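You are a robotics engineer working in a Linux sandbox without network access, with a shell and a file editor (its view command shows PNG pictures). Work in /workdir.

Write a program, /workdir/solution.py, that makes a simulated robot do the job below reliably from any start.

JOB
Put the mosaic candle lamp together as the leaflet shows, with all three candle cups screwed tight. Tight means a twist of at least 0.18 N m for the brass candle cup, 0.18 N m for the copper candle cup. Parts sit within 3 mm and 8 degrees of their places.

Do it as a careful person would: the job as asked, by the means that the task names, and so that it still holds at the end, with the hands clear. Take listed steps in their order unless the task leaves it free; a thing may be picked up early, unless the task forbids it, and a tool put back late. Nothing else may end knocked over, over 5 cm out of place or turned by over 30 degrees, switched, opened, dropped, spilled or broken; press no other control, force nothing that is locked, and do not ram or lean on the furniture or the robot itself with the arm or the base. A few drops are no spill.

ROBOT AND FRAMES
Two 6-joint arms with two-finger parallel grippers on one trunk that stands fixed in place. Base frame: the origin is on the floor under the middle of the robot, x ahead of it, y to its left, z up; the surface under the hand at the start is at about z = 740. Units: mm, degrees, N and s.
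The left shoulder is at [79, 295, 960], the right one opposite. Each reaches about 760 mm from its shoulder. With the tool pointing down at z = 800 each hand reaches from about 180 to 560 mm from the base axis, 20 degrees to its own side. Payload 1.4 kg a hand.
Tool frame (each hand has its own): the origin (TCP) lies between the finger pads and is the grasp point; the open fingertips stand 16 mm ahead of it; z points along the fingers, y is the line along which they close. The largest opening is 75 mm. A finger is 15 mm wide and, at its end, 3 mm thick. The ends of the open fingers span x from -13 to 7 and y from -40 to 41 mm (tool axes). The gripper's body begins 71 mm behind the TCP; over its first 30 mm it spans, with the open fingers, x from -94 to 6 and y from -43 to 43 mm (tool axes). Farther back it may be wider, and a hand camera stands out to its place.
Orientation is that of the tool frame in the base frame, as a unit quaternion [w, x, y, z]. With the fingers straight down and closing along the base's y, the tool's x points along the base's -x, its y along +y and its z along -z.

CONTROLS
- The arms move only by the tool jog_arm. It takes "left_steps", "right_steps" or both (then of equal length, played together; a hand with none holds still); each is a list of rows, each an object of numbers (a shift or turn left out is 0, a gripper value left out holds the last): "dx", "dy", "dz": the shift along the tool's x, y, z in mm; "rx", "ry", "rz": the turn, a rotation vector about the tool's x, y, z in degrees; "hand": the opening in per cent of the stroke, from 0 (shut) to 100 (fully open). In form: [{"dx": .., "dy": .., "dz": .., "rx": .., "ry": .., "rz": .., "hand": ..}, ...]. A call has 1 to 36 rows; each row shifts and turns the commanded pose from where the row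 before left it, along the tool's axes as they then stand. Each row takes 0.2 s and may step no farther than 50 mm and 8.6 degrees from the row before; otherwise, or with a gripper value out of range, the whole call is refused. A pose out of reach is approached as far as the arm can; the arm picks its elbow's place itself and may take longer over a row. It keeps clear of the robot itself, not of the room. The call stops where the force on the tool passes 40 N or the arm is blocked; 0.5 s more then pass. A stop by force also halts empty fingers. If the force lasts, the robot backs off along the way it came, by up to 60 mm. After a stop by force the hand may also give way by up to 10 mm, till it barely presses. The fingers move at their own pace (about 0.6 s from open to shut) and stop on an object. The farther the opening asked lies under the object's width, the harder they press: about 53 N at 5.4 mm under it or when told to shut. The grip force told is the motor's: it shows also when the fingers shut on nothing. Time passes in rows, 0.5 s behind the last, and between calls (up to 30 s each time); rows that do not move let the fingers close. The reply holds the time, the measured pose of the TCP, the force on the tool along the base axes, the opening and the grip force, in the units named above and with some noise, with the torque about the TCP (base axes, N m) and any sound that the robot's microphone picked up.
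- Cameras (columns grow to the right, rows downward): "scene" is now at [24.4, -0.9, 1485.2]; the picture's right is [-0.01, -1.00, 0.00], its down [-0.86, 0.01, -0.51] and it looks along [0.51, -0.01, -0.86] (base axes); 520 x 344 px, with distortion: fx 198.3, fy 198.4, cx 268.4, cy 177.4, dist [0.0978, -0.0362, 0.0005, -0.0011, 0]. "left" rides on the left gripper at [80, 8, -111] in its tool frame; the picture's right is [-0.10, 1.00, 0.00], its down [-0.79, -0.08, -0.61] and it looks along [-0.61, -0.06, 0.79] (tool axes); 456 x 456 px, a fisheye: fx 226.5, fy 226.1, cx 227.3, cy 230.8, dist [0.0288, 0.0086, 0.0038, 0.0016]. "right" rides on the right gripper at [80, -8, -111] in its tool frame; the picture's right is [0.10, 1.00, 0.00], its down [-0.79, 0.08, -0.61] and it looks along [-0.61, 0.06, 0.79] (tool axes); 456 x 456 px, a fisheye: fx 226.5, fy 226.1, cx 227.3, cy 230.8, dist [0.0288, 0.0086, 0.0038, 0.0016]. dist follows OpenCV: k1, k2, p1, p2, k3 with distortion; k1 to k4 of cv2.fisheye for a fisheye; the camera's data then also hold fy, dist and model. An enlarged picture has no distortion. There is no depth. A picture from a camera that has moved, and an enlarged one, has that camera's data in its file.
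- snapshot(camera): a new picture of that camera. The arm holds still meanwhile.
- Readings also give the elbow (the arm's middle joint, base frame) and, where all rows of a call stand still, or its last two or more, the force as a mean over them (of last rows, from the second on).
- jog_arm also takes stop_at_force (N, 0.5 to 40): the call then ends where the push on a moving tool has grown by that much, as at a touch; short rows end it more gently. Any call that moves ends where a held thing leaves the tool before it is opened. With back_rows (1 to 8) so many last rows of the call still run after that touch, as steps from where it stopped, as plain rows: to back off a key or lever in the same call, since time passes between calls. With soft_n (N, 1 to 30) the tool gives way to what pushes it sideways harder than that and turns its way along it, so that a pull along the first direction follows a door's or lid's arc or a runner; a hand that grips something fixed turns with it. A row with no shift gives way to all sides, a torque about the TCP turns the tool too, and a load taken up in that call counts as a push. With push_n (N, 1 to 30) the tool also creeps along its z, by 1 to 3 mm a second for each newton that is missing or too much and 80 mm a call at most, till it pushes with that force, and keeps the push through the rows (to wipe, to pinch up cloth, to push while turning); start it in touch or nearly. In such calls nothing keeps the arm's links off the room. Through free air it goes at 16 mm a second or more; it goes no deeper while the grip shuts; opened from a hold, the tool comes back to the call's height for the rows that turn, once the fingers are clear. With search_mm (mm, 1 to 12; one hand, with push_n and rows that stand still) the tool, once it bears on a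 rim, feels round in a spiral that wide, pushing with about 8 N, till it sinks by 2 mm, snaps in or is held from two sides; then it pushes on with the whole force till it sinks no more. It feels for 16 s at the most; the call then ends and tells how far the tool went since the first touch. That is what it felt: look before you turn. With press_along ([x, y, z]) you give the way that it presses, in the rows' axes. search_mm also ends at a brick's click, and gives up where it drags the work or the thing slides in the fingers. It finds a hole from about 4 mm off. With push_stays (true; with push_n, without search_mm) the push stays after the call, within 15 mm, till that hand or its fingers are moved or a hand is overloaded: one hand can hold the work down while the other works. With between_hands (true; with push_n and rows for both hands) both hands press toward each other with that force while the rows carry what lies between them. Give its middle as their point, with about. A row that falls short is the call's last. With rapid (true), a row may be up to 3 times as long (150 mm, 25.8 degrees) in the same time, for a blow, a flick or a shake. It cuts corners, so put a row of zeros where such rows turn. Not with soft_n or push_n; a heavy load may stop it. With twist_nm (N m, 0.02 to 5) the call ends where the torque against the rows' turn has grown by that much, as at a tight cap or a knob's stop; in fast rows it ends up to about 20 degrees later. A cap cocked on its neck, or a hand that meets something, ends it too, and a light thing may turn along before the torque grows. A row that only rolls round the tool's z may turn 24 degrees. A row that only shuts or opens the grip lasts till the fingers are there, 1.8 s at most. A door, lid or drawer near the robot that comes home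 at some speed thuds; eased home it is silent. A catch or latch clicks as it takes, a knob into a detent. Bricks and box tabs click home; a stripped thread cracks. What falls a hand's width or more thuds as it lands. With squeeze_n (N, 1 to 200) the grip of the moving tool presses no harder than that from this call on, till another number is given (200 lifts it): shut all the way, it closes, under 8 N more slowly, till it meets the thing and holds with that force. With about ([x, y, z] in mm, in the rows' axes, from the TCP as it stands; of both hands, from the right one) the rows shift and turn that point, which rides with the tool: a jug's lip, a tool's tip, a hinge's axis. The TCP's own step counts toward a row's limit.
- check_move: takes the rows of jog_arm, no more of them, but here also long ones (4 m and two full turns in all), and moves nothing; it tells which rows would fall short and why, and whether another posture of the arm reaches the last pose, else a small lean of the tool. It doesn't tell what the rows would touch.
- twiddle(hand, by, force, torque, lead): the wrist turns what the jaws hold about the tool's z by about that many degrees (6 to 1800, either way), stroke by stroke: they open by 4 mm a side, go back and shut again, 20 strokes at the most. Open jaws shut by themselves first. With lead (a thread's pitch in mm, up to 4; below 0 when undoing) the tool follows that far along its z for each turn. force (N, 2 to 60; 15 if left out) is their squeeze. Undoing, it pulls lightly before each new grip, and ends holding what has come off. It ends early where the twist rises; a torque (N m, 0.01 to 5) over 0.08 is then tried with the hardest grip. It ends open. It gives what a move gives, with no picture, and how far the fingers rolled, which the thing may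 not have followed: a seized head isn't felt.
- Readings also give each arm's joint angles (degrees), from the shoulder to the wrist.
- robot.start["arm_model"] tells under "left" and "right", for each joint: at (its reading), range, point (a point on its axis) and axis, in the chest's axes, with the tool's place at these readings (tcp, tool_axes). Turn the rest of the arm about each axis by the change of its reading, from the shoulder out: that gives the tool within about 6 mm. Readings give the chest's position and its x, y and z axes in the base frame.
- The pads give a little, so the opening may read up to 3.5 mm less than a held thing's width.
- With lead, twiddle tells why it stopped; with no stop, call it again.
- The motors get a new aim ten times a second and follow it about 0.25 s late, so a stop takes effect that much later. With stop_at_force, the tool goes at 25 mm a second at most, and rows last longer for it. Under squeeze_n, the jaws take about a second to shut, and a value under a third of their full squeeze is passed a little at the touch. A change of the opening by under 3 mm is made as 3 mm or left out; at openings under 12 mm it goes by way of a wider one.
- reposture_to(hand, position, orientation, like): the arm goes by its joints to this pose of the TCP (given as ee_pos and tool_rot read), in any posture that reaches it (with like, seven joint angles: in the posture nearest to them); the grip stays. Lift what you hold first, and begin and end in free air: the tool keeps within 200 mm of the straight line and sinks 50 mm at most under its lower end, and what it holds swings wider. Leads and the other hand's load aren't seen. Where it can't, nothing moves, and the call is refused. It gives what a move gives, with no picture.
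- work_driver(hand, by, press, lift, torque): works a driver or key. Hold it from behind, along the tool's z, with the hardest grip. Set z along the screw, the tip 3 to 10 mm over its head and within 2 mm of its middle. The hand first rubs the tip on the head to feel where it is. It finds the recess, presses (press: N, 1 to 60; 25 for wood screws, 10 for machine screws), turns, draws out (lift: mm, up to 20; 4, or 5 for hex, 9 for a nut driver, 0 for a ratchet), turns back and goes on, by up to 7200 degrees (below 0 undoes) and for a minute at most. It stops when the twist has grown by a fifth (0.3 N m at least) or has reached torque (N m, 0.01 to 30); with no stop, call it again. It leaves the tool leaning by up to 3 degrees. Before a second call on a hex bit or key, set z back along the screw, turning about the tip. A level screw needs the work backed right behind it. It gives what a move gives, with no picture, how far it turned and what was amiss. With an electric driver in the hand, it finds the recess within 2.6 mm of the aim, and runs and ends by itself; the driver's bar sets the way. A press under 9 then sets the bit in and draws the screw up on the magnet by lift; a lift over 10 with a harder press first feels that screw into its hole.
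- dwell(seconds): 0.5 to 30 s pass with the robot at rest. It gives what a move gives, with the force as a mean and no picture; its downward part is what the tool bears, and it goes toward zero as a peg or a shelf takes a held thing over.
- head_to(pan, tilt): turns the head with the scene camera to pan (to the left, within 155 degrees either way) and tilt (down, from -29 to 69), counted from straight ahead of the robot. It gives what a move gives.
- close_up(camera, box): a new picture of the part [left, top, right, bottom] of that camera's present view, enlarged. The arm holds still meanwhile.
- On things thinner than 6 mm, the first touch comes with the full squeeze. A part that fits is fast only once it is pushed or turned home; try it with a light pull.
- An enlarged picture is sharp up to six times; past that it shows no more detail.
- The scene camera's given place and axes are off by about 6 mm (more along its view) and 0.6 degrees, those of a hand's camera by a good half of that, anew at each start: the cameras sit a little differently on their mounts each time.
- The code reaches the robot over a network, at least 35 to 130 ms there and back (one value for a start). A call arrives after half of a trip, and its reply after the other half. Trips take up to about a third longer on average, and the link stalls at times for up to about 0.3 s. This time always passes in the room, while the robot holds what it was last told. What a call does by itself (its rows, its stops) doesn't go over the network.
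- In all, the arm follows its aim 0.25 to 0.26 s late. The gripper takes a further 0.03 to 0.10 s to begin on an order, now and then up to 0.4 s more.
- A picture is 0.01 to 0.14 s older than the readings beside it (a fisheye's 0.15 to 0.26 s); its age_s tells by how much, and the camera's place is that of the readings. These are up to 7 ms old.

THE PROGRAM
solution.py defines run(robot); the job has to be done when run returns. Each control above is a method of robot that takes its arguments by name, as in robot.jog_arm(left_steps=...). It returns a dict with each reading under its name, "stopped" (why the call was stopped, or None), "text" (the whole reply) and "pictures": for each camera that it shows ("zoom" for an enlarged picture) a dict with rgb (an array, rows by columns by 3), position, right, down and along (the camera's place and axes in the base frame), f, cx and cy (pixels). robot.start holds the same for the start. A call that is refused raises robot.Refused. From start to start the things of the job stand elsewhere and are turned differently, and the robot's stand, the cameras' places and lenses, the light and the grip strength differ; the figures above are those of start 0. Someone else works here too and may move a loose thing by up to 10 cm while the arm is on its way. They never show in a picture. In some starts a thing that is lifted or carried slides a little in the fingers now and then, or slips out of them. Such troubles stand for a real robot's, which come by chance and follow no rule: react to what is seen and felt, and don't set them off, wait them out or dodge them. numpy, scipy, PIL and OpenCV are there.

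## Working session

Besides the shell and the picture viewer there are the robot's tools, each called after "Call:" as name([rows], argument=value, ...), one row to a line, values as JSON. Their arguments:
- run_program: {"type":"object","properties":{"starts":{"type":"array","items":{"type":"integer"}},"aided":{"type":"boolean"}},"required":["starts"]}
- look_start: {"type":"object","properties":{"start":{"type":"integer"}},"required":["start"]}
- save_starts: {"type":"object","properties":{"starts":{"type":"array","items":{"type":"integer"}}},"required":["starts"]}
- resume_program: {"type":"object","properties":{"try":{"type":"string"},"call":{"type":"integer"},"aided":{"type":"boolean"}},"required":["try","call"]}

Start 0 reads:
time: 0.0
left_ee_pos: [366.3, 213.1, 963.9]
left_tool_rot: [0.003, 0.004, 1.0, -0.004]
left_wrist_force: [-0.3, 0.1, -0.4]
left_ft_torque: [-0.03, -0.01, 0.03]
left_finger_gap: 75.0
left_grip_force: 0.0
left_joint angles: [13.8, 19.3, 0.0, 85.6, 74.7, 89.6, 13.3]
left_elbow: [164.1, 274.2, 1209.0]
right_ee_pos: [307.1, -132.3, 990.0]
right_tool_rot: [0.002, -0.005, 1.0, 0.004]
right_wrist_force: [0.9, 0.8, 0.5]
right_ft_torque: [0.03, 0.01, -0.02]
right_finger_gap: 75.0
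right_grip_force: 0.0
right_joint angles: [29.9, 13.7, 0.0, 86.9, 79.0, 89.7, 29.2]
right_elbow: [131.0, -259.0, 1215.8]
chest position: [0.1, 0.0, 960.0]
chest axes: [[1.0, -0.0002, 0.0], [0.0002, 1.0, 0.0], [0.0, 0.0, 1.0]]
head pan, tilt: [-0.8, 59.4]
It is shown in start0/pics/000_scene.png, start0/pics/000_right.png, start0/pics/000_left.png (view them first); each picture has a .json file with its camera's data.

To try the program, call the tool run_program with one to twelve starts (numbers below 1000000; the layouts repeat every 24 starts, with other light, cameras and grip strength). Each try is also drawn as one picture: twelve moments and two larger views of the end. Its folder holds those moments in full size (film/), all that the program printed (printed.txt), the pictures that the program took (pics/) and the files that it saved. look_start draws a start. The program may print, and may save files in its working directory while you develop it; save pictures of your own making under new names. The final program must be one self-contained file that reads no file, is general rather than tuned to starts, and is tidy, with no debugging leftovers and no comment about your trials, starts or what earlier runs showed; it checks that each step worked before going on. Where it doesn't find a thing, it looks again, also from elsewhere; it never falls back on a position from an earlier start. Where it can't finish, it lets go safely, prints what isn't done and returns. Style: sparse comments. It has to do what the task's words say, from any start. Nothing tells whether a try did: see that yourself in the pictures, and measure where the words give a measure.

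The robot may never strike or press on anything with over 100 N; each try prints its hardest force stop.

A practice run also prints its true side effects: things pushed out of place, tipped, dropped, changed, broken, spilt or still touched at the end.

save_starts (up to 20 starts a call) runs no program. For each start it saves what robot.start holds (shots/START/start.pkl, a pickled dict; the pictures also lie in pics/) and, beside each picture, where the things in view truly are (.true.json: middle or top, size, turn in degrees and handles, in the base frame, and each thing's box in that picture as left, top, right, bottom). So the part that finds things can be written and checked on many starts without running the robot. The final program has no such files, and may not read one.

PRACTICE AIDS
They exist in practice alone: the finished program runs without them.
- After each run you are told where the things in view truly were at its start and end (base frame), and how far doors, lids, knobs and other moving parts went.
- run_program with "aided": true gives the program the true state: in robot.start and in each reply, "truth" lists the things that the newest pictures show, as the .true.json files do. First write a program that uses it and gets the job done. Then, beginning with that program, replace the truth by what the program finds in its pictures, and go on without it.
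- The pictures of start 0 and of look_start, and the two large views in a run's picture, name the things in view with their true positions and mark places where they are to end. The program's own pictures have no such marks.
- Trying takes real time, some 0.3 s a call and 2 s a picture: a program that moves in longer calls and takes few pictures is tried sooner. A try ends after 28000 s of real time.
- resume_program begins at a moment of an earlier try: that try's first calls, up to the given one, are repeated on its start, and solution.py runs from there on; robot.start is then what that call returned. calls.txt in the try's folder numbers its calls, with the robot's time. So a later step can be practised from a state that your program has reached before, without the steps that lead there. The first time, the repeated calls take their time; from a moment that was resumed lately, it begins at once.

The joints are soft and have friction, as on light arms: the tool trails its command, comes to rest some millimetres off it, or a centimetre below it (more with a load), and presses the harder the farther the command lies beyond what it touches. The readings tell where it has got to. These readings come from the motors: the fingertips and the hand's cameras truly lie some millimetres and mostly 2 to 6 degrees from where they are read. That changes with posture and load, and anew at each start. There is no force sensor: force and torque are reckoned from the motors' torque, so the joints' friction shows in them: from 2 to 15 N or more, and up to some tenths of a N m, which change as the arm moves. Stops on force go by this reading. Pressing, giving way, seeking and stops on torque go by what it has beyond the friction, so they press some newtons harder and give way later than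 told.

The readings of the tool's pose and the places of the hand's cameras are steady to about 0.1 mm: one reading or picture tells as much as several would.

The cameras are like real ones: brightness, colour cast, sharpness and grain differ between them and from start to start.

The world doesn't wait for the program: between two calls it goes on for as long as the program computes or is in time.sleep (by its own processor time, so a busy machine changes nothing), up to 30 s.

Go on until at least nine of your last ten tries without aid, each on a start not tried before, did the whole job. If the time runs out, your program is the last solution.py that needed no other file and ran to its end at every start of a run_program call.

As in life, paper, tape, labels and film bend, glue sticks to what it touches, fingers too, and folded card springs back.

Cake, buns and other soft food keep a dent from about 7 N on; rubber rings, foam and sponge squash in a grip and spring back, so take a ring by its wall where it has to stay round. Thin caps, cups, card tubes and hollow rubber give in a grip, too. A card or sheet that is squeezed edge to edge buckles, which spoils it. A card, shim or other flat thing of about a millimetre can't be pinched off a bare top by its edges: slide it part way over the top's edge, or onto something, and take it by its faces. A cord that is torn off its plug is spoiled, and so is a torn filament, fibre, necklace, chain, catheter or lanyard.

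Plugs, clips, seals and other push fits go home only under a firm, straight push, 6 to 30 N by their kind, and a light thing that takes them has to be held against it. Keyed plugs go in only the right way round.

```bash
cd /workdir; ls -laR . | head -50; cat start0/pics/*.json; nproc; python3 -c "import cv2, scipy, numpy; print(cv2.__version__, scipy.__version__, numpy.__version__)"; python3 --version; pip list 2>/dev/null
```

```text
.:
total 16
drwxr-xr-x  4 agent agent 4096 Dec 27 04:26 .
drwxr-xr-x 22 root  root  4096 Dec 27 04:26 ..
drwxr-xr-x  2 agent agent 4096 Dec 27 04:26 pics
drwxr-xr-x  3 agent agent 4096 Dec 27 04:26 start0

./pics:
total 8
drwxr-xr-x 2 agent agent 4096 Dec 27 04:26 .
drwxr-xr-x 4 agent agent 4096 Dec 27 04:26 ..

./start0:
total 12
drwxr-xr-x 3 agent agent 4096 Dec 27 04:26 .
drwxr-xr-x 4 agent agent 4096 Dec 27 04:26 ..
drwxr-xr-x 2 agent agent 4096 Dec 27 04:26 pics

./start0/pics:
total 940
drwxr-xr-x 2 agent agent   4096 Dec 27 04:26 .
drwxr-xr-x 3 agent agent   4096 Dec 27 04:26 ..
-rw-r--r-- 1 agent agent    273 Jan  1  1970 000_left.json
-rw-r--r-- 1 agent agent 322884 Jan  1  1970 000_left.png
-rw-r--r-- 1 agent agent    271 Jan  1  1970 000_right.json
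-rw-r--r-- 1 agent agent 333211 Jan  1  1970 000_right.png
-rw-r--r-- 1 agent agent    274 Jan  1  1970 000_scene.json
-rw-r--r-- 1 agent agent 279058 Jan  1  1970 000_scene.png
{"position": [286.2, 221.7, 1074.1], "right": [0.1069, 0.9942, -0.0089], "down": [0.7831, -0.0787, 0.6168], "along": [0.6126, -0.0728, -0.7871], "f": 226.5, "cx": 227.3, "cy": 230.8, "fy": 226.1, "dist": [0.0288, 0.0086, 0.0038, 0.0016], "model": "fisheye", "age_s": 0.185}{"position": [226.2, -142.9, 1100.2], "right": [-0.1084, 0.9941, 0.0076], "down": [0.784, 0.0807, 0.6154], "along": [0.6112, 0.0727, -0.7881], "f": 226.5, "cx": 227.3, "cy": 230.8, "fy": 226.1, "dist": [0.0288, 0.0086, 0.0038, 0.0016], "model": "fisheye", "age_s": 0.245}{"position": [24.4, -0.9, 1485.2], "right": [-0.0135, -0.9999, 0.0], "down": [-0.8604, 0.0116, -0.5095], "along": [0.5095, -0.0069, -0.8605], "f": 198.3, "cx": 268.4, "cy": 177.4, "fy": 198.4, "dist": [0.0978, -0.0362, 0.0005, -0.0011, 0], "model": "radial", "age_s": 0.015}2
4.12.0 1.16.1 2.3.5
Python 3.13.15
```

View /workdir/start0/pics/000_scene.png

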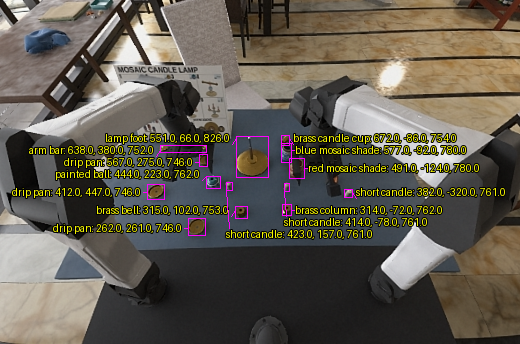

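View /workdir/start0/pics/000_right.png

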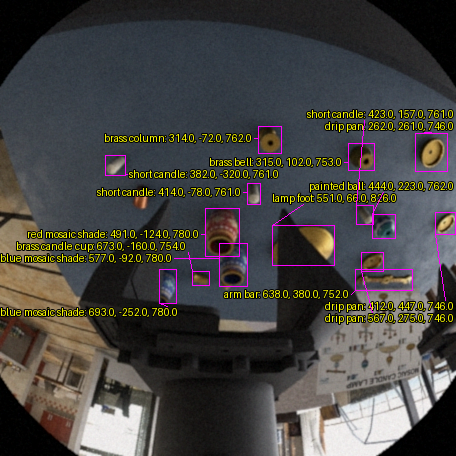

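View /workdir/start0/pics/000_left.png

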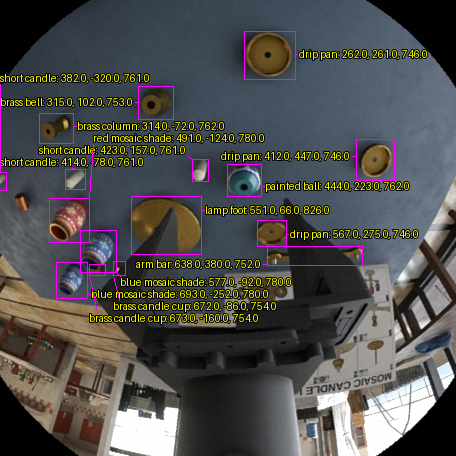

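Call:
save_starts(starts=[0,1,2,3,4,5,6,7,8,9,10,11,12,13,14,15,16,17,18,19])

```text
shots/0: start.pkl, pics/000_scene.true.json, pics/000_right.true.json, pics/000_left.true.json
shots/1: start.pkl, pics/000_scene.true.json, pics/000_right.true.json, pics/000_left.true.json
shots/2: start.pkl, pics/000_scene.true.json, pics/000_right.true.json, pics/000_left.true.json
shots/3: start.pkl, pics/000_scene.true.json, pics/000_right.true.json, pics/000_left.true.json
shots/4: start.pkl, pics/000_scene.true.json, pics/000_right.true.json, pics/000_left.true.json
shots/5: start.pkl, pics/000_scene.true.json, pics/000_right.true.json, pics/000_left.true.json
shots/6: start.pkl, pics/000_scene.true.json, pics/000_right.true.json, pics/000_left.true.json
shots/7: start.pkl, pics/000_scene.true.json, pics/000_right.true.json, pics/000_left.true.json
shots/8: start.pkl, pics/000_scene.true.json, pics/000_right.true.json, pics/000_left.true.json
shots/9: start.pkl, pics/000_scene.true.json, pics/000_right.true.json, pics/000_left.true.json
shots/10: start.pkl, pics/000_scene.true.json, pics/000_right.true.json, pics/000_left.true.json
shots/11: start.pkl, pics/000_scene.true.json, pics/000_right.true.json, pics/000_left.true.json
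shots/12: start.pkl, pics/000_scene.true.json, pics/000_right.true.json, pics/000_left.true.json
shots/13: start.pkl, pics/000_scene.true.json, pics/000_right.true.json, pics/000_left.true.json
shots/14: start.pkl, pics/000_scene.true.json, pics/000_right.true.json, pics/000_left.true.json
shots/15: start.pkl, pics/000_scene.true.json, pics/000_right.true.json, pics/000_left.true.json
shots/16: start.pkl, pics/000_scene.true.json, pics/000_right.true.json, pics/000_left.true.json
shots/17: start.pkl, pics/000_scene.true.json, pics/000_right.true.json, pics/000_left.true.json
shots/18: start.pkl, pics/000_scene.true.json, pics/000_right.true.json, pics/000_left.true.json
shots/19: start.pkl, pics/000_scene.true.json, pics/000_right.true.json, pics/000_left.true.json
```

Call:
look_start(start=1)

```text
time: 0.0
left_ee_pos: [302.1, 383.4, 962.1]
left_tool_rot: [-0.006, -0.005, 1.0, 0.003]
left_wrist_force: [1.2, 0.5, -0.7]
left_ft_torque: [0.02, 0.01, 0.03]
left_finger_gap: 75.0
left_grip_force: 0.1
left_joint angles: [-16.1, 6.3, 0.0, 102.1, 72.1, 90.5, -15.4]
left_elbow: [106.9, 313.9, 1221.9]
right_ee_pos: [268.3, -290.3, 963.4]
right_tool_rot: [0.003, -0.004, 1.0, 0.003]
right_wrist_force: [-0.4, 0.3, 0.3]
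right_ft_torque: [0.01, 0.01, -0.03]
right_finger_gap: 75.0
right_grip_force: 0.1
right_joint angles: [2.0, -4.4, 0.0, 112.6, 71.5, 89.6, 1.5]
right_elbow: [60.0, -300.2, 1222.9]
chest position: [-0.2, -0.2, 960.0]
chest axes: [[1.0, 0.0, 0.0], [0.0, 1.0, 0.0], [0.0, 0.0, 1.0]]
head pan, tilt: [1.7, 54.2]
pictures: runs/002_start1/pics/000_scene.png, runs/002_start1/pics/000_right.png, runs/002_start1/pics/000_left.png
```

```bash
cd /workdir; cat shots/0/pics/000_scene.true.json; echo; cat shots/0/pics/000_left.true.json | head -c 1500; echo; python3 -c "
import pickle
d=pickle.load(open('shots/0/start.pkl','rb'))
for k,v in d.items():
    if k=='pictures':
        for c,p in v.items(): print(c,{a:(b if a!='rgb' else b.shape) for a,b in p.items()})
    else: print(k,repr(v))
"
```

```text
{"time_s": 0.0, "things": [{"name": "lamp foot", "centre": [551.0, 66.0, 826.0], "size": [144.0, 144.0, 173.0], "yaw": 158.0, "tilt": 0, "foot_top_z": [740.0, 912.0], "box": [236, 136, 268, 177]}, {"name": "brass bell", "centre": [315.0, 102.0, 753.0], "size": [42.0, 42.0, 26.0], "yaw": -36.0, "tilt": 0, "foot_top_z": [740.0, 766.0], "box": [235, 206, 247, 218]}, {"name": "painted ball", "centre": [444.0, 223.0, 762.0], "size": [50.0, 50.0, 44.0], "yaw": 76.0, "tilt": 0, "foot_top_z": [740.0, 784.0], "box": [206, 176, 220, 188]}, {"name": "arm bar", "centre": [638.0, 380.0, 752.0], "size": [222.0, 32.0, 25.0], "yaw": 91.0, "tilt": 0, "foot_top_z": [740.0, 765.0], "box": [160, 145, 206, 152]}, {"name": "brass column", "centre": [314.0, -72.0, 762.0], "size": [28.0, 28.0, 45.0], "yaw": -115.0, "tilt": 0, "foot_top_z": [740.0, 785.0], "box": [282, 204, 291, 215]}, {"name": "drip pan", "centre": [412.0, 447.0, 746.0], "size": [60.0, 60.0, 13.0], "yaw": 72.0, "tilt": 0, "foot_top_z": [740.0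, 753.0], "box": [147, 184, 164, 199]}, {"name": "short candle", "centre": [414.0, -78.0, 761.0], "size": [18.0, 18.0, 43.0], "yaw": -155.0, "tilt": 0, "foot_top_z": [740.0, 783.0], "box": [284, 183, 289, 191]}, {"name": "blue mosaic shade", "centre": [577.0, -92.0, 780.0], "size": [60.0, 57.0, 80.0], "yaw": 2.0, "tilt": 0, "foot_top_z": [740.0, 820.0], "box": [281, 143, 291, 162]}, {"name": "drip pan", "centre": [262.0, 261.0, 746.0], "size": [60.0, 60.0, 13.0], "yaw": 96.0, "tilt": 0, "foot_top_z": [740.0, 753.0], "box": [188, 218, 205, 235]}, {"name": "short candle", "centre": [423.0, 157.0, 761.0], "size": [18.0, 18.0, 43.0], "yaw": -99.0, "tilt": 0, "foot_top_z": [740.0, 783.0], "box": [226, 182, 232, 190]}, {"name": "blue mosaic shade", "centre": [693.0, -252.0, 780.0], "size": [60.0, 57.0, 80.0], "yaw": -42.0, "tilt": 0, "foot_top_z": [740.0, 820.0]}, {"name": "drip pan", "centre": [567.0, 275.0, 746.0], "size": [60.0, 60.0, 13.0], "yaw": -1.0, "tilt": 0, "foot_top_z": [740.0, 753.0], "box": [199, 154, 207, 166]}, {"name": "short candle", "centre": [382.0, -320.0, 761.0], "size": [18.0, 18.0, 43.0], "yaw": 63.0, "tilt": 0, "foot_top_z": [740.0, 783.0], "box": [344, 189, 352, 197]}, {"name": "red mosaic shade", "centre": [491.0, -124.0, 780.0], "size": [60.0, 57.0, 80.0], "yaw": -101.0, "tilt": 0, "foot_top_z": [740.0, 820.0], "box": [289, 158, 304, 178]}, {"name": "brass candle cup", "centre": [672.0, -86.0, 754.0], "size": [28.0, 28.0, 34.0], "yaw": 140.0, "tilt": 88, "foot_top_z": [739.0, 768.0], "box": [281, 135, 289, 145]}, {"name": "brass candle cup", "centre": [673.0, -160.0, 754.0], "size": [28.0, 28.0, 34.0], "yaw": 72.0, "tilt": 88, "foot_top_z": [739.0, 768.0]}]}
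{"time_s": 0.0, "things": [{"name": "lamp foot", "centre": [551.0, 66.0, 826.0], "size": [144.0, 144.0, 173.0], "yaw": 158.0, "tilt": 0, "foot_top_z": [740.0, 912.0], "box": [131, 196, 201, 254]}, {"name": "brass bell", "centre": [315.0, 102.0, 753.0], "size": [42.0, 42.0, 26.0], "yaw": -36.0, "tilt": 0, "foot_top_z": [740.0, 766.0], "box": [138, 86, 173, 119]}, {"name": "painted ball", "centre": [444.0, 223.0, 762.0], "size": [50.0, 50.0, 44.0], "yaw": 76.0, "tilt": 0, "foot_top_z": [740.0, 784.0], "box": [227, 164, 261, 196]}, {"name": "arm bar", "centre": [638.0, 380.0, 752.0], "size": [222.0, 32.0, 25.0], "yaw": 91.0, "tilt": 0, "foot_top_z": [740.0, 765.0], "box": [267, 246, 362, 265]}, {"name": "brass column", "centre": [314.0, -72.0, 762.0], "size": [28.0, 28.0, 45.0], "yaw": -115.0, "tilt": 0, "foot_top_z": [740.0, 785.0], "box": [39, 113, 73, 143]}, {"name": "drip pan", "centre": [412.0, 447.0, 746.0], "size": [60.0, 60.0, 13.0], "yaw": 72.0, "tilt": 0, "foot_top_z": [740.0, 753.0], "box": [356, 139, 394, 180]}, {"name": "short candle", "centre": [414.0, -78.0, 761.0], "size": [18.0, 18.0, 43.0], "yaw": -155.0, "tilt": 0, "foot_top_z": [740.0, 783.0], "box": [65, 169, 85, 189]}, {"name": "blue mosaic shade", "centre": [577.0, -92.0, 780.0], "size": [60.0, 57.0, 80.0], "yaw": 2.0, "tilt": 0, "foot_top_z": [740.0, 820.0], "box": [80, 230, 116, 272]}, {"name": "drip pan", "centre": [262.0, 261.0, 746.0], "size": [60.0, 60.0, 13.0], "yaw": 96.0, "tilt": 0, "foot_top_z": 
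stopped None
text 'time: 0.0\nleft_ee_pos: [366.3, 213.1, 963.9]\nleft_tool_rot: [0.003, 0.004, 1.0, -0.004]\nleft_wrist_force: [-0.3, 0.1, -0.4]\nleft_ft_torque: [-0.03, -0.01, 0.03]\nleft_finger_gap: 75.0\nleft_grip_force: 0.0\nleft_joint angles: [13.8, 19.3, 0.0, 85.6, 74.7, 89.6, 13.3]\nleft_elbow: [164.1, 274.2, 1209.0]\nright_ee_pos: [307.1, -132.3, 990.0]\nright_tool_rot: [0.002, -0.005, 1.0, 0.004]\nright_wrist_force: [0.9, 0.8, 0.5]\nright_ft_torque: [0.03, 0.01, -0.02]\nright_finger_gap: 75.0\nright_grip_force: 0.0\nright_joint angles: [29.9, 13.7, 0.0, 86.9, 79.0, 89.7, 29.2]\nright_elbow: [131.0, -259.0, 1215.8]\nchest position: [0.1, 0.0, 960.0]\nchest axes: [[1.0, -0.0002, 0.0], [0.0002, 1.0, 0.0], [0.0, 0.0, 1.0]]\nhead pan, tilt: [-0.8, 59.4]'
time 0.0
left_ee_pos [366.3, 213.1, 963.9]
left_tool_rot [0.003, 0.004, 1.0, -0.004]
left_wrist_force [-0.3, 0.1, -0.4]
left_ft_torque [-0.03, -0.01, 0.03]
left_finger_gap 75.0
left_grip_force 0.0
left_joint angles [13.8, 19.3, 0.0, 85.6, 74.7, 89.6, 13.3]
left_elbow [164.1, 274.2, 1209.0]
right_ee_pos [307.1, -132.3, 990.0]
right_tool_rot [0.002, -0.005, 1.0, 0.004]
right_wrist_force [0.9, 0.8, 0.5]
right_ft_torque [0.03, 0.01, -0.02]
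right_finger_gap 75.0
right_grip_force 0.0
right_joint angles [29.9, 13.7, 0.0, 86.9, 79.0, 89.7, 29.2]
right_elbow [131.0, -259.0, 1215.8]
chest position [0.1, 0.0, 960.0]
chest axes [[1.0, -0.0002, 0.0], [0.0002, 1.0, 0.0], [0.0, 0.0, 1.0]]
head pan, tilt [-0.8, 59.4]
scene {'position': array([ 2.4400e+01, -9.0000e-01,  1.4852e+03]), 'right': array([-0.0135, -0.9999,  0.    ]), 'down': array([-0.8604,  0.0116, -0.5095]), 'along': array([ 0.5095, -0.0069, -0.8605]), 'f': 198.3, 'cx': 268.4, 'cy': 177.4, 'fy': 198.4, 'dist': array([ 0.0978, -0.0362,  0.0005, -0.0011,  0.    ]), 'model': 'radial', 'age_s': 0.015, 'rgb': (344, 520, 3)}
right {'position': array([ 226.2, -142.9, 1100.2]), 'right': array([-0.1084,  0.9941,  0.0076]), 'down': array([0.784 , 0.0807, 0.6154]), 'along': array([ 0.6112,  0.0727, -0.7881]), 'f': 226.5, 'cx': 227.3, 'cy': 230.8, 'fy': 226.1, 'dist': array([0.0288, 0.0086, 0.0038, 0.0016]), 'model': 'fisheye', 'age_s': 0.245, 'rgb': (456, 456, 3)}
left {'position': array([ 286.2,  221.7, 1074.1]), 'right': array([ 0.1069,  0.9942, -0.0089]), 'down': array([ 0.7831, -0.0787,  0.6168]), 'along': array([ 0.6126, -0.0728, -0.7871]), 'f': 226.5, 'cx': 227.3, 'cy': 230.8, 'fy': 226.1, 'dist': array([0.0288, 0.0086, 0.0038, 0.0016]), 'model': 'fisheye', 'age_s': 0.185, 'rgb': (456, 456, 3)}
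arm_model {'left': {'at': [13.79, 19.28, 0.0, 85.59, 74.72, 89.58, 13.27], 'range': [[-148.0, 173.0], [-88.0, 118.0], [0.0, 0.0], [2.0, 175.0], [-88.0, 88.0], [2.0, 178.0], [-118.0, 118.0]], 'point': [[60.0, 300.0, -40.9], [79.4, 295.2, 0.0], [79.4, 295.2, 0.0], [164.1, 274.4, 249.2], [409.0, 214.3, 244.3], [447.9, 204.8, 170.6], [409.7, 213.9, 135.0]], 'axis': [[0.0, 0.0, -1.0], [0.2384, 0.9712, 0.0], [0.0, 0.0, 0.0], [0.2384, 0.9712, 0.0], [0.2384, 0.9712, 0.0], [0.9711, -0.2384, 0.0072], [-0.0052, 0.0089, 0.9999]], 'slides': [False, False, False, False, False, False, False], 'tcp': [366.4, 213.1, 3.8], 'tool_axes': [[-0.9999, 0.0091, -0.0053], [0.0091, 0.9999, -0.0088], [0.0052, -0.0089, -0.9999]]}, 'right': {'at': [29.87, 13.69, 0.0, 86.92, 78.97, 89.67, 29.25], 'range': [[-148.0, 173.0], [-88.0, 118.0], [0.0, 0.0], [2.0, 175.0], [-88.0, 88.0], [2.0, 178.0], [-118.0, 118.0]], 'point': [[60.0, -300.0, -40.9], [77.3, -290.0, 0.0], [77.3, -290.0, 0.0], [131.5, -258.9, 256.5], [349.9, -133.5, 270.3], [384.7, -113.6, 196.6], [350.5, -132.9, 161.0]], 'axis': [[0.0, 0.0, 1.0], [-0.498, 0.8672, 0.0], [0.0, 0.0, 0.0], [-0.498, 0.8672, 0.0], [-0.498, 0.8672, 0.0], [-0.8672, -0.498, -0.0072], [0.0034, 0.0086, -1.0]], 'slides': [False, False, False, False, False, False, False], 'tcp': [307.0, -132.3, 29.9], 'tool_axes': [[-0.9999, -0.0108, -0.0035], [-0.0108, 0.9999, 0.0085], [0.0034, 0.0086, -1.0]]}}
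```

View /workdir/runs/002_start1/pics/000_scene.png

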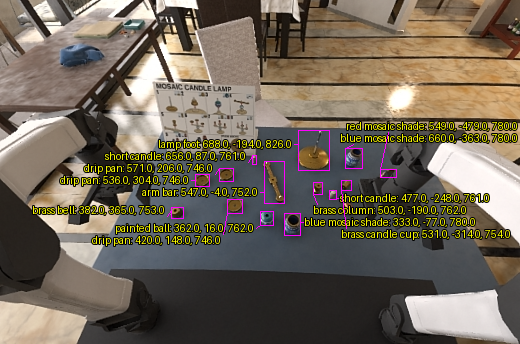

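```bash
cd /workdir; cat > solution.py <<'E'
def run(robot):
    r=robot.close_up(camera="scene", box=[148,72,262,148]); print(r['text'], {k:(v if k!='rgb' else v.shape) for k,v in r['pictures']['zoom'].items()})
    robot.close_up(camera="scene", box=[150,78,210,118])
    robot.close_up(camera="scene", box=[200,76,260,116])
    robot.close_up(camera="scene", box=[155,105,215,145])
    robot.close_up(camera="scene", box=[200,103,260,143])
    robot.close_up(camera="scene", box=[250,120,370,240])
    robot.close_up(camera="scene", box=[160,140,280,240])
    r=robot.close_up(camera="left", box=[100,100,356,356]); print(r['text'], {k:(v if k!='rgb' else v.shape) for k,v in r['pictures']['zoom'].items()})
    r=robot.snapshot(camera="left"); print(r.keys())
E
```

```text
(no output)
```

Call:
run_program(starts=[1], aided=true)

```text
start 1: the program ran to its end; ended at 1 s after 9 calls; force stops 0; side effects: none; picture: runs/003_start1/film.png
truly, at the start (base frame, mm): lamp foot middle [688.0, -194.0, 826.0], turned -141.0 degrees; brass bell middle [382.0, 365.0, 753.0], turned 95.0 degrees; painted ball middle [362.0, 16.0, 762.0], turned 30.0 degrees; arm bar middle [547.0, -4.0, 752.0], turned -161.0 degrees; brass column middle [503.0, -190.0, 762.0], turned 169.0 degrees; drip pan middle [571.0, 206.0, 746.0], turned -105.0 degrees; short candle middle [477.0, -248.0, 761.0], turned -159.0 degrees; blue mosaic shade middle [660.0, -363.0, 780.0], turned 51.0 degrees; drip pan middle [420.0, 148.0, 746.0], turned -40.0 degrees; short candle middle [656.0, 87.0, 761.0], turned -127.0 degrees; blue mosaic shade middle [333.0, -77.0, 780.0], turned -178.0 degrees; drip pan middle [536.0, 304.0, 746.0], turned 9.0 degrees; short candle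 middle [489.0, -509.0, 761.0], turned 160.0 degrees; red mosaic shade middle [549.0, -479.0, 780.0], turned -175.0 degrees; brass candle cup middle [531.0, -314.0, 754.0], turned 137.0 degrees; brass candle cup middle [489.0, -408.0, 754.0], turned 119.0 degrees
truly, at the end (base frame, mm): lamp foot middle [688.0, -194.0, 826.0], turned -141.0 degrees; brass bell middle [382.0, 365.0, 753.0], turned 95.0 degrees; painted ball middle [362.0, 16.0, 762.0], turned 30.0 degrees; arm bar middle [547.0, -4.0, 752.0], turned -161.0 degrees; brass column middle [503.0, -190.0, 762.0], turned 169.0 degrees; drip pan middle [571.0, 206.0, 746.0], turned -105.0 degrees; short candle middle [477.0, -248.0, 761.0], turned -159.0 degrees; blue mosaic shade middle [660.0, -363.0, 780.0], turned 51.0 degrees; drip pan middle [420.0, 148.0, 746.0], turned -40.0 degrees; short candle middle [656.0, 87.0, 761.0], turned -127.0 degrees; blue mosaic shade middle [333.0, -77.0, 780.0], turned -178.0 degrees; drip pan middle [536.0, 304.0, 746.0], turned 9.0 degrees; short candle middle [489.0, -509.0, 761.0], turned 160.0 degrees; red mosaic shade middle [549.0, -479.0, 780.0], turned -175.0 degrees; brass candle cup middle [531.0, -314.0, 754.0], turned 137.0 degrees; brass candle cup middle [489.0, -408.0, 754.0], turned 119.0 degrees
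4.65 times; it has an f, cx and cy of its own {'position': array([  30.3,    2.2, 1491.8]), 'right': array([ 0.0295, -0.9996,  0.    ]), 'down': array([-0.8109, -0.0239, -0.5847]), 'along': array([ 0.5845,  0.0173, -0.8112]), 'f': 927.5, 'cx': 545.4, 'cy': 479.1, 'age_s': 0.044, 'rgb': (347, 520, 3)}
1.43 times; it has an f, cx and cy of its own {'position': array([ 223.2,  388.9, 1073.5]), 'right': array([0.0854, 0.9964, 0.0043]), 'down': array([ 0.7953, -0.0708,  0.6021]), 'along': array([ 0.6002, -0.048 , -0.7984]), 'f': 322.8, 'cx': 226.2, 'cy': 234.0, 'age_s': 0.206, 'rgb': (456, 456, 3)}
dict_keys(['stopped', 'text', 'taken', 'truth', 'pictures'])
```

```bash
cd /workdir; ls -R runs/003_start1; cat runs/003_start1/calls.txt; cat runs/003_start1/printed.txt
```

```text
runs/003_start1:
calls.txt
film
film.png
pics
printed.txt
solution.py

runs/003_start1/film:
00_0s.png
01_0s.png
02_0s.png
03_0s.png
04_0s.png
05_0s.png
06_1s.png
07_1s.png
08_1s.png
09_1s.png
10_1s.png
11_1s.png

runs/003_start1/pics:
000_left.json
000_left.png
000_right.json
000_right.png
000_scene.json
000_scene.png
001_zoom.json
001_zoom.png
002_zoom.json
002_zoom.png
003_zoom.json
003_zoom.png
004_zoom.json
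004_zoom.png
005_zoom.json
005_zoom.png
006_zoom.json
006_zoom.png
007_zoom.json
007_zoom.png
008_zoom.json
008_zoom.png
009_left.json
009_left.png
1 0.1 s close_up
2 0.1 s close_up
3 0.2 s close_up
4 0.2 s close_up
5 0.3 s close_up
6 0.4 s close_up
7 0.4 s close_up
8 0.5 s close_up
9 0.6 s snapshot
4.65 times; it has an f, cx and cy of its own {'position': array([  30.3,    2.2, 1491.8]), 'right': array([ 0.0295, -0.9996,  0.    ]), 'down': array([-0.8109, -0.0239, -0.5847]), 'along': array([ 0.5845,  0.0173, -0.8112]), 'f': 927.5, 'cx': 545.4, 'cy': 479.1, 'age_s': 0.044, 'rgb': (347, 520, 3)}
1.43 times; it has an f, cx and cy of its own {'position': array([ 223.2,  388.9, 1073.5]), 'right': array([0.0854, 0.9964, 0.0043]), 'down': array([ 0.7953, -0.0708,  0.6021]), 'along': array([ 0.6002, -0.048 , -0.7984]), 'f': 322.8, 'cx': 226.2, 'cy': 234.0, 'age_s': 0.206, 'rgb': (456, 456, 3)}
dict_keys(['stopped', 'text', 'taken', 'truth', 'pictures'])
```

View /workdir/runs/003_start1/pics/001_zoom.png

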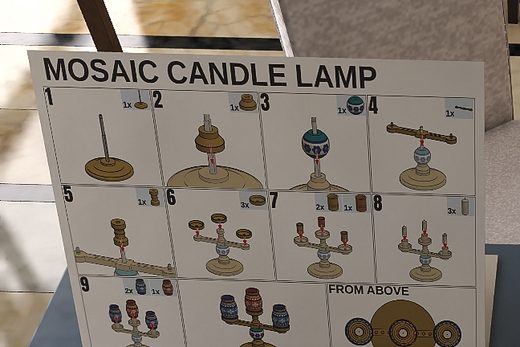

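View /workdir/runs/003_start1/film.png

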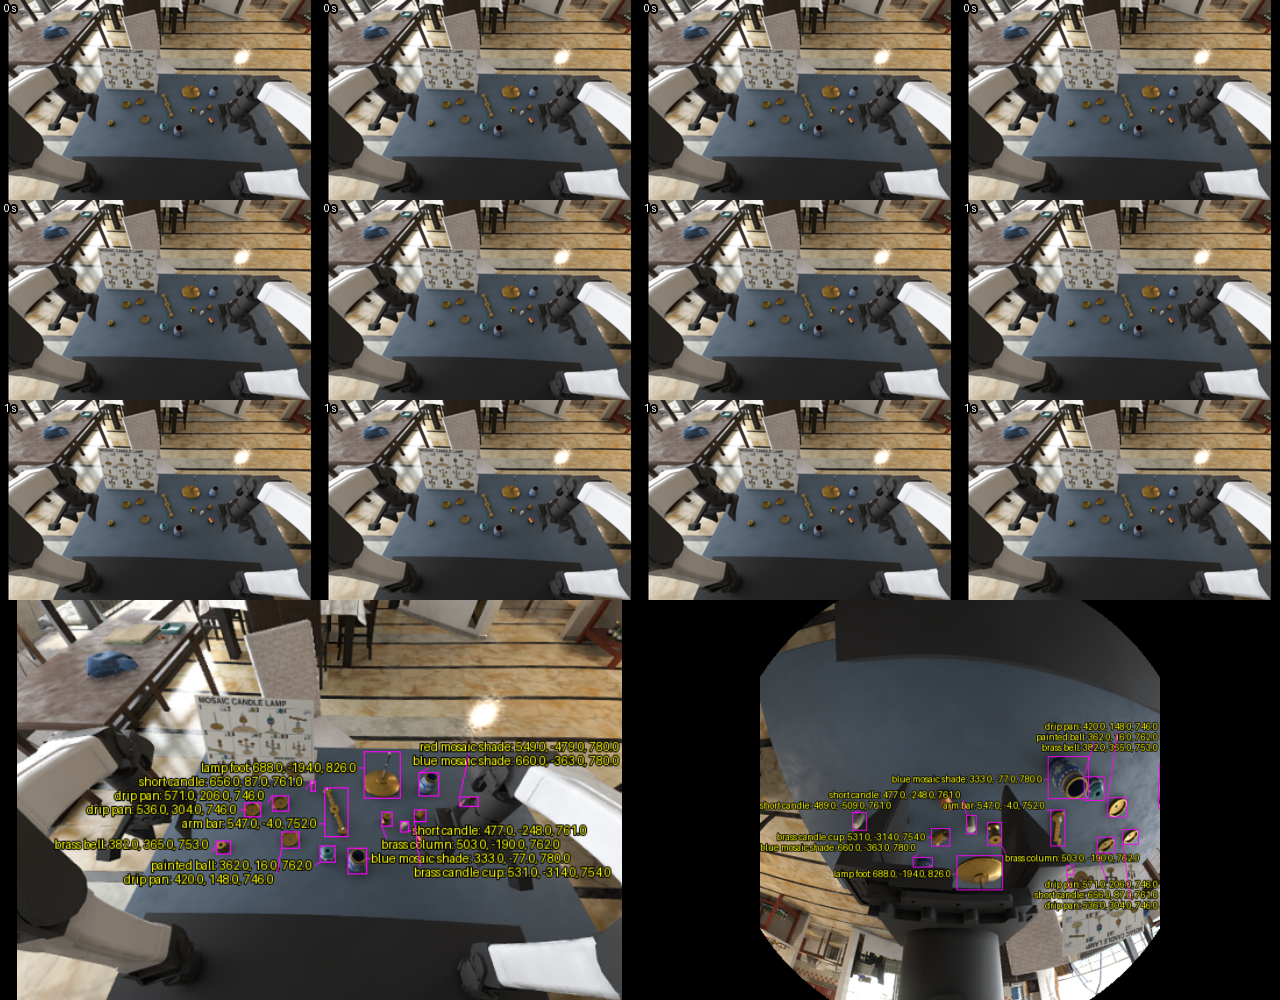

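```bash
cd /workdir; python3 -c "
from PIL import Image
ims=[Image.open(f'runs/003_start1/pics/00{i}_zoom.png') for i in (2,3,4,5)]
print([i.size for i in ims])
W=Image.new('RGB',(1040,700))
for k,i in enumerate(ims): W.paste(i,((k%2)*520,(k//2)*350))
W=W.resize((1560,1050),Image.LANCZOS)
W.save('/tmp/a.png')"
```

```text
[(520, 347), (520, 347), (520, 347), (520, 347)]
```

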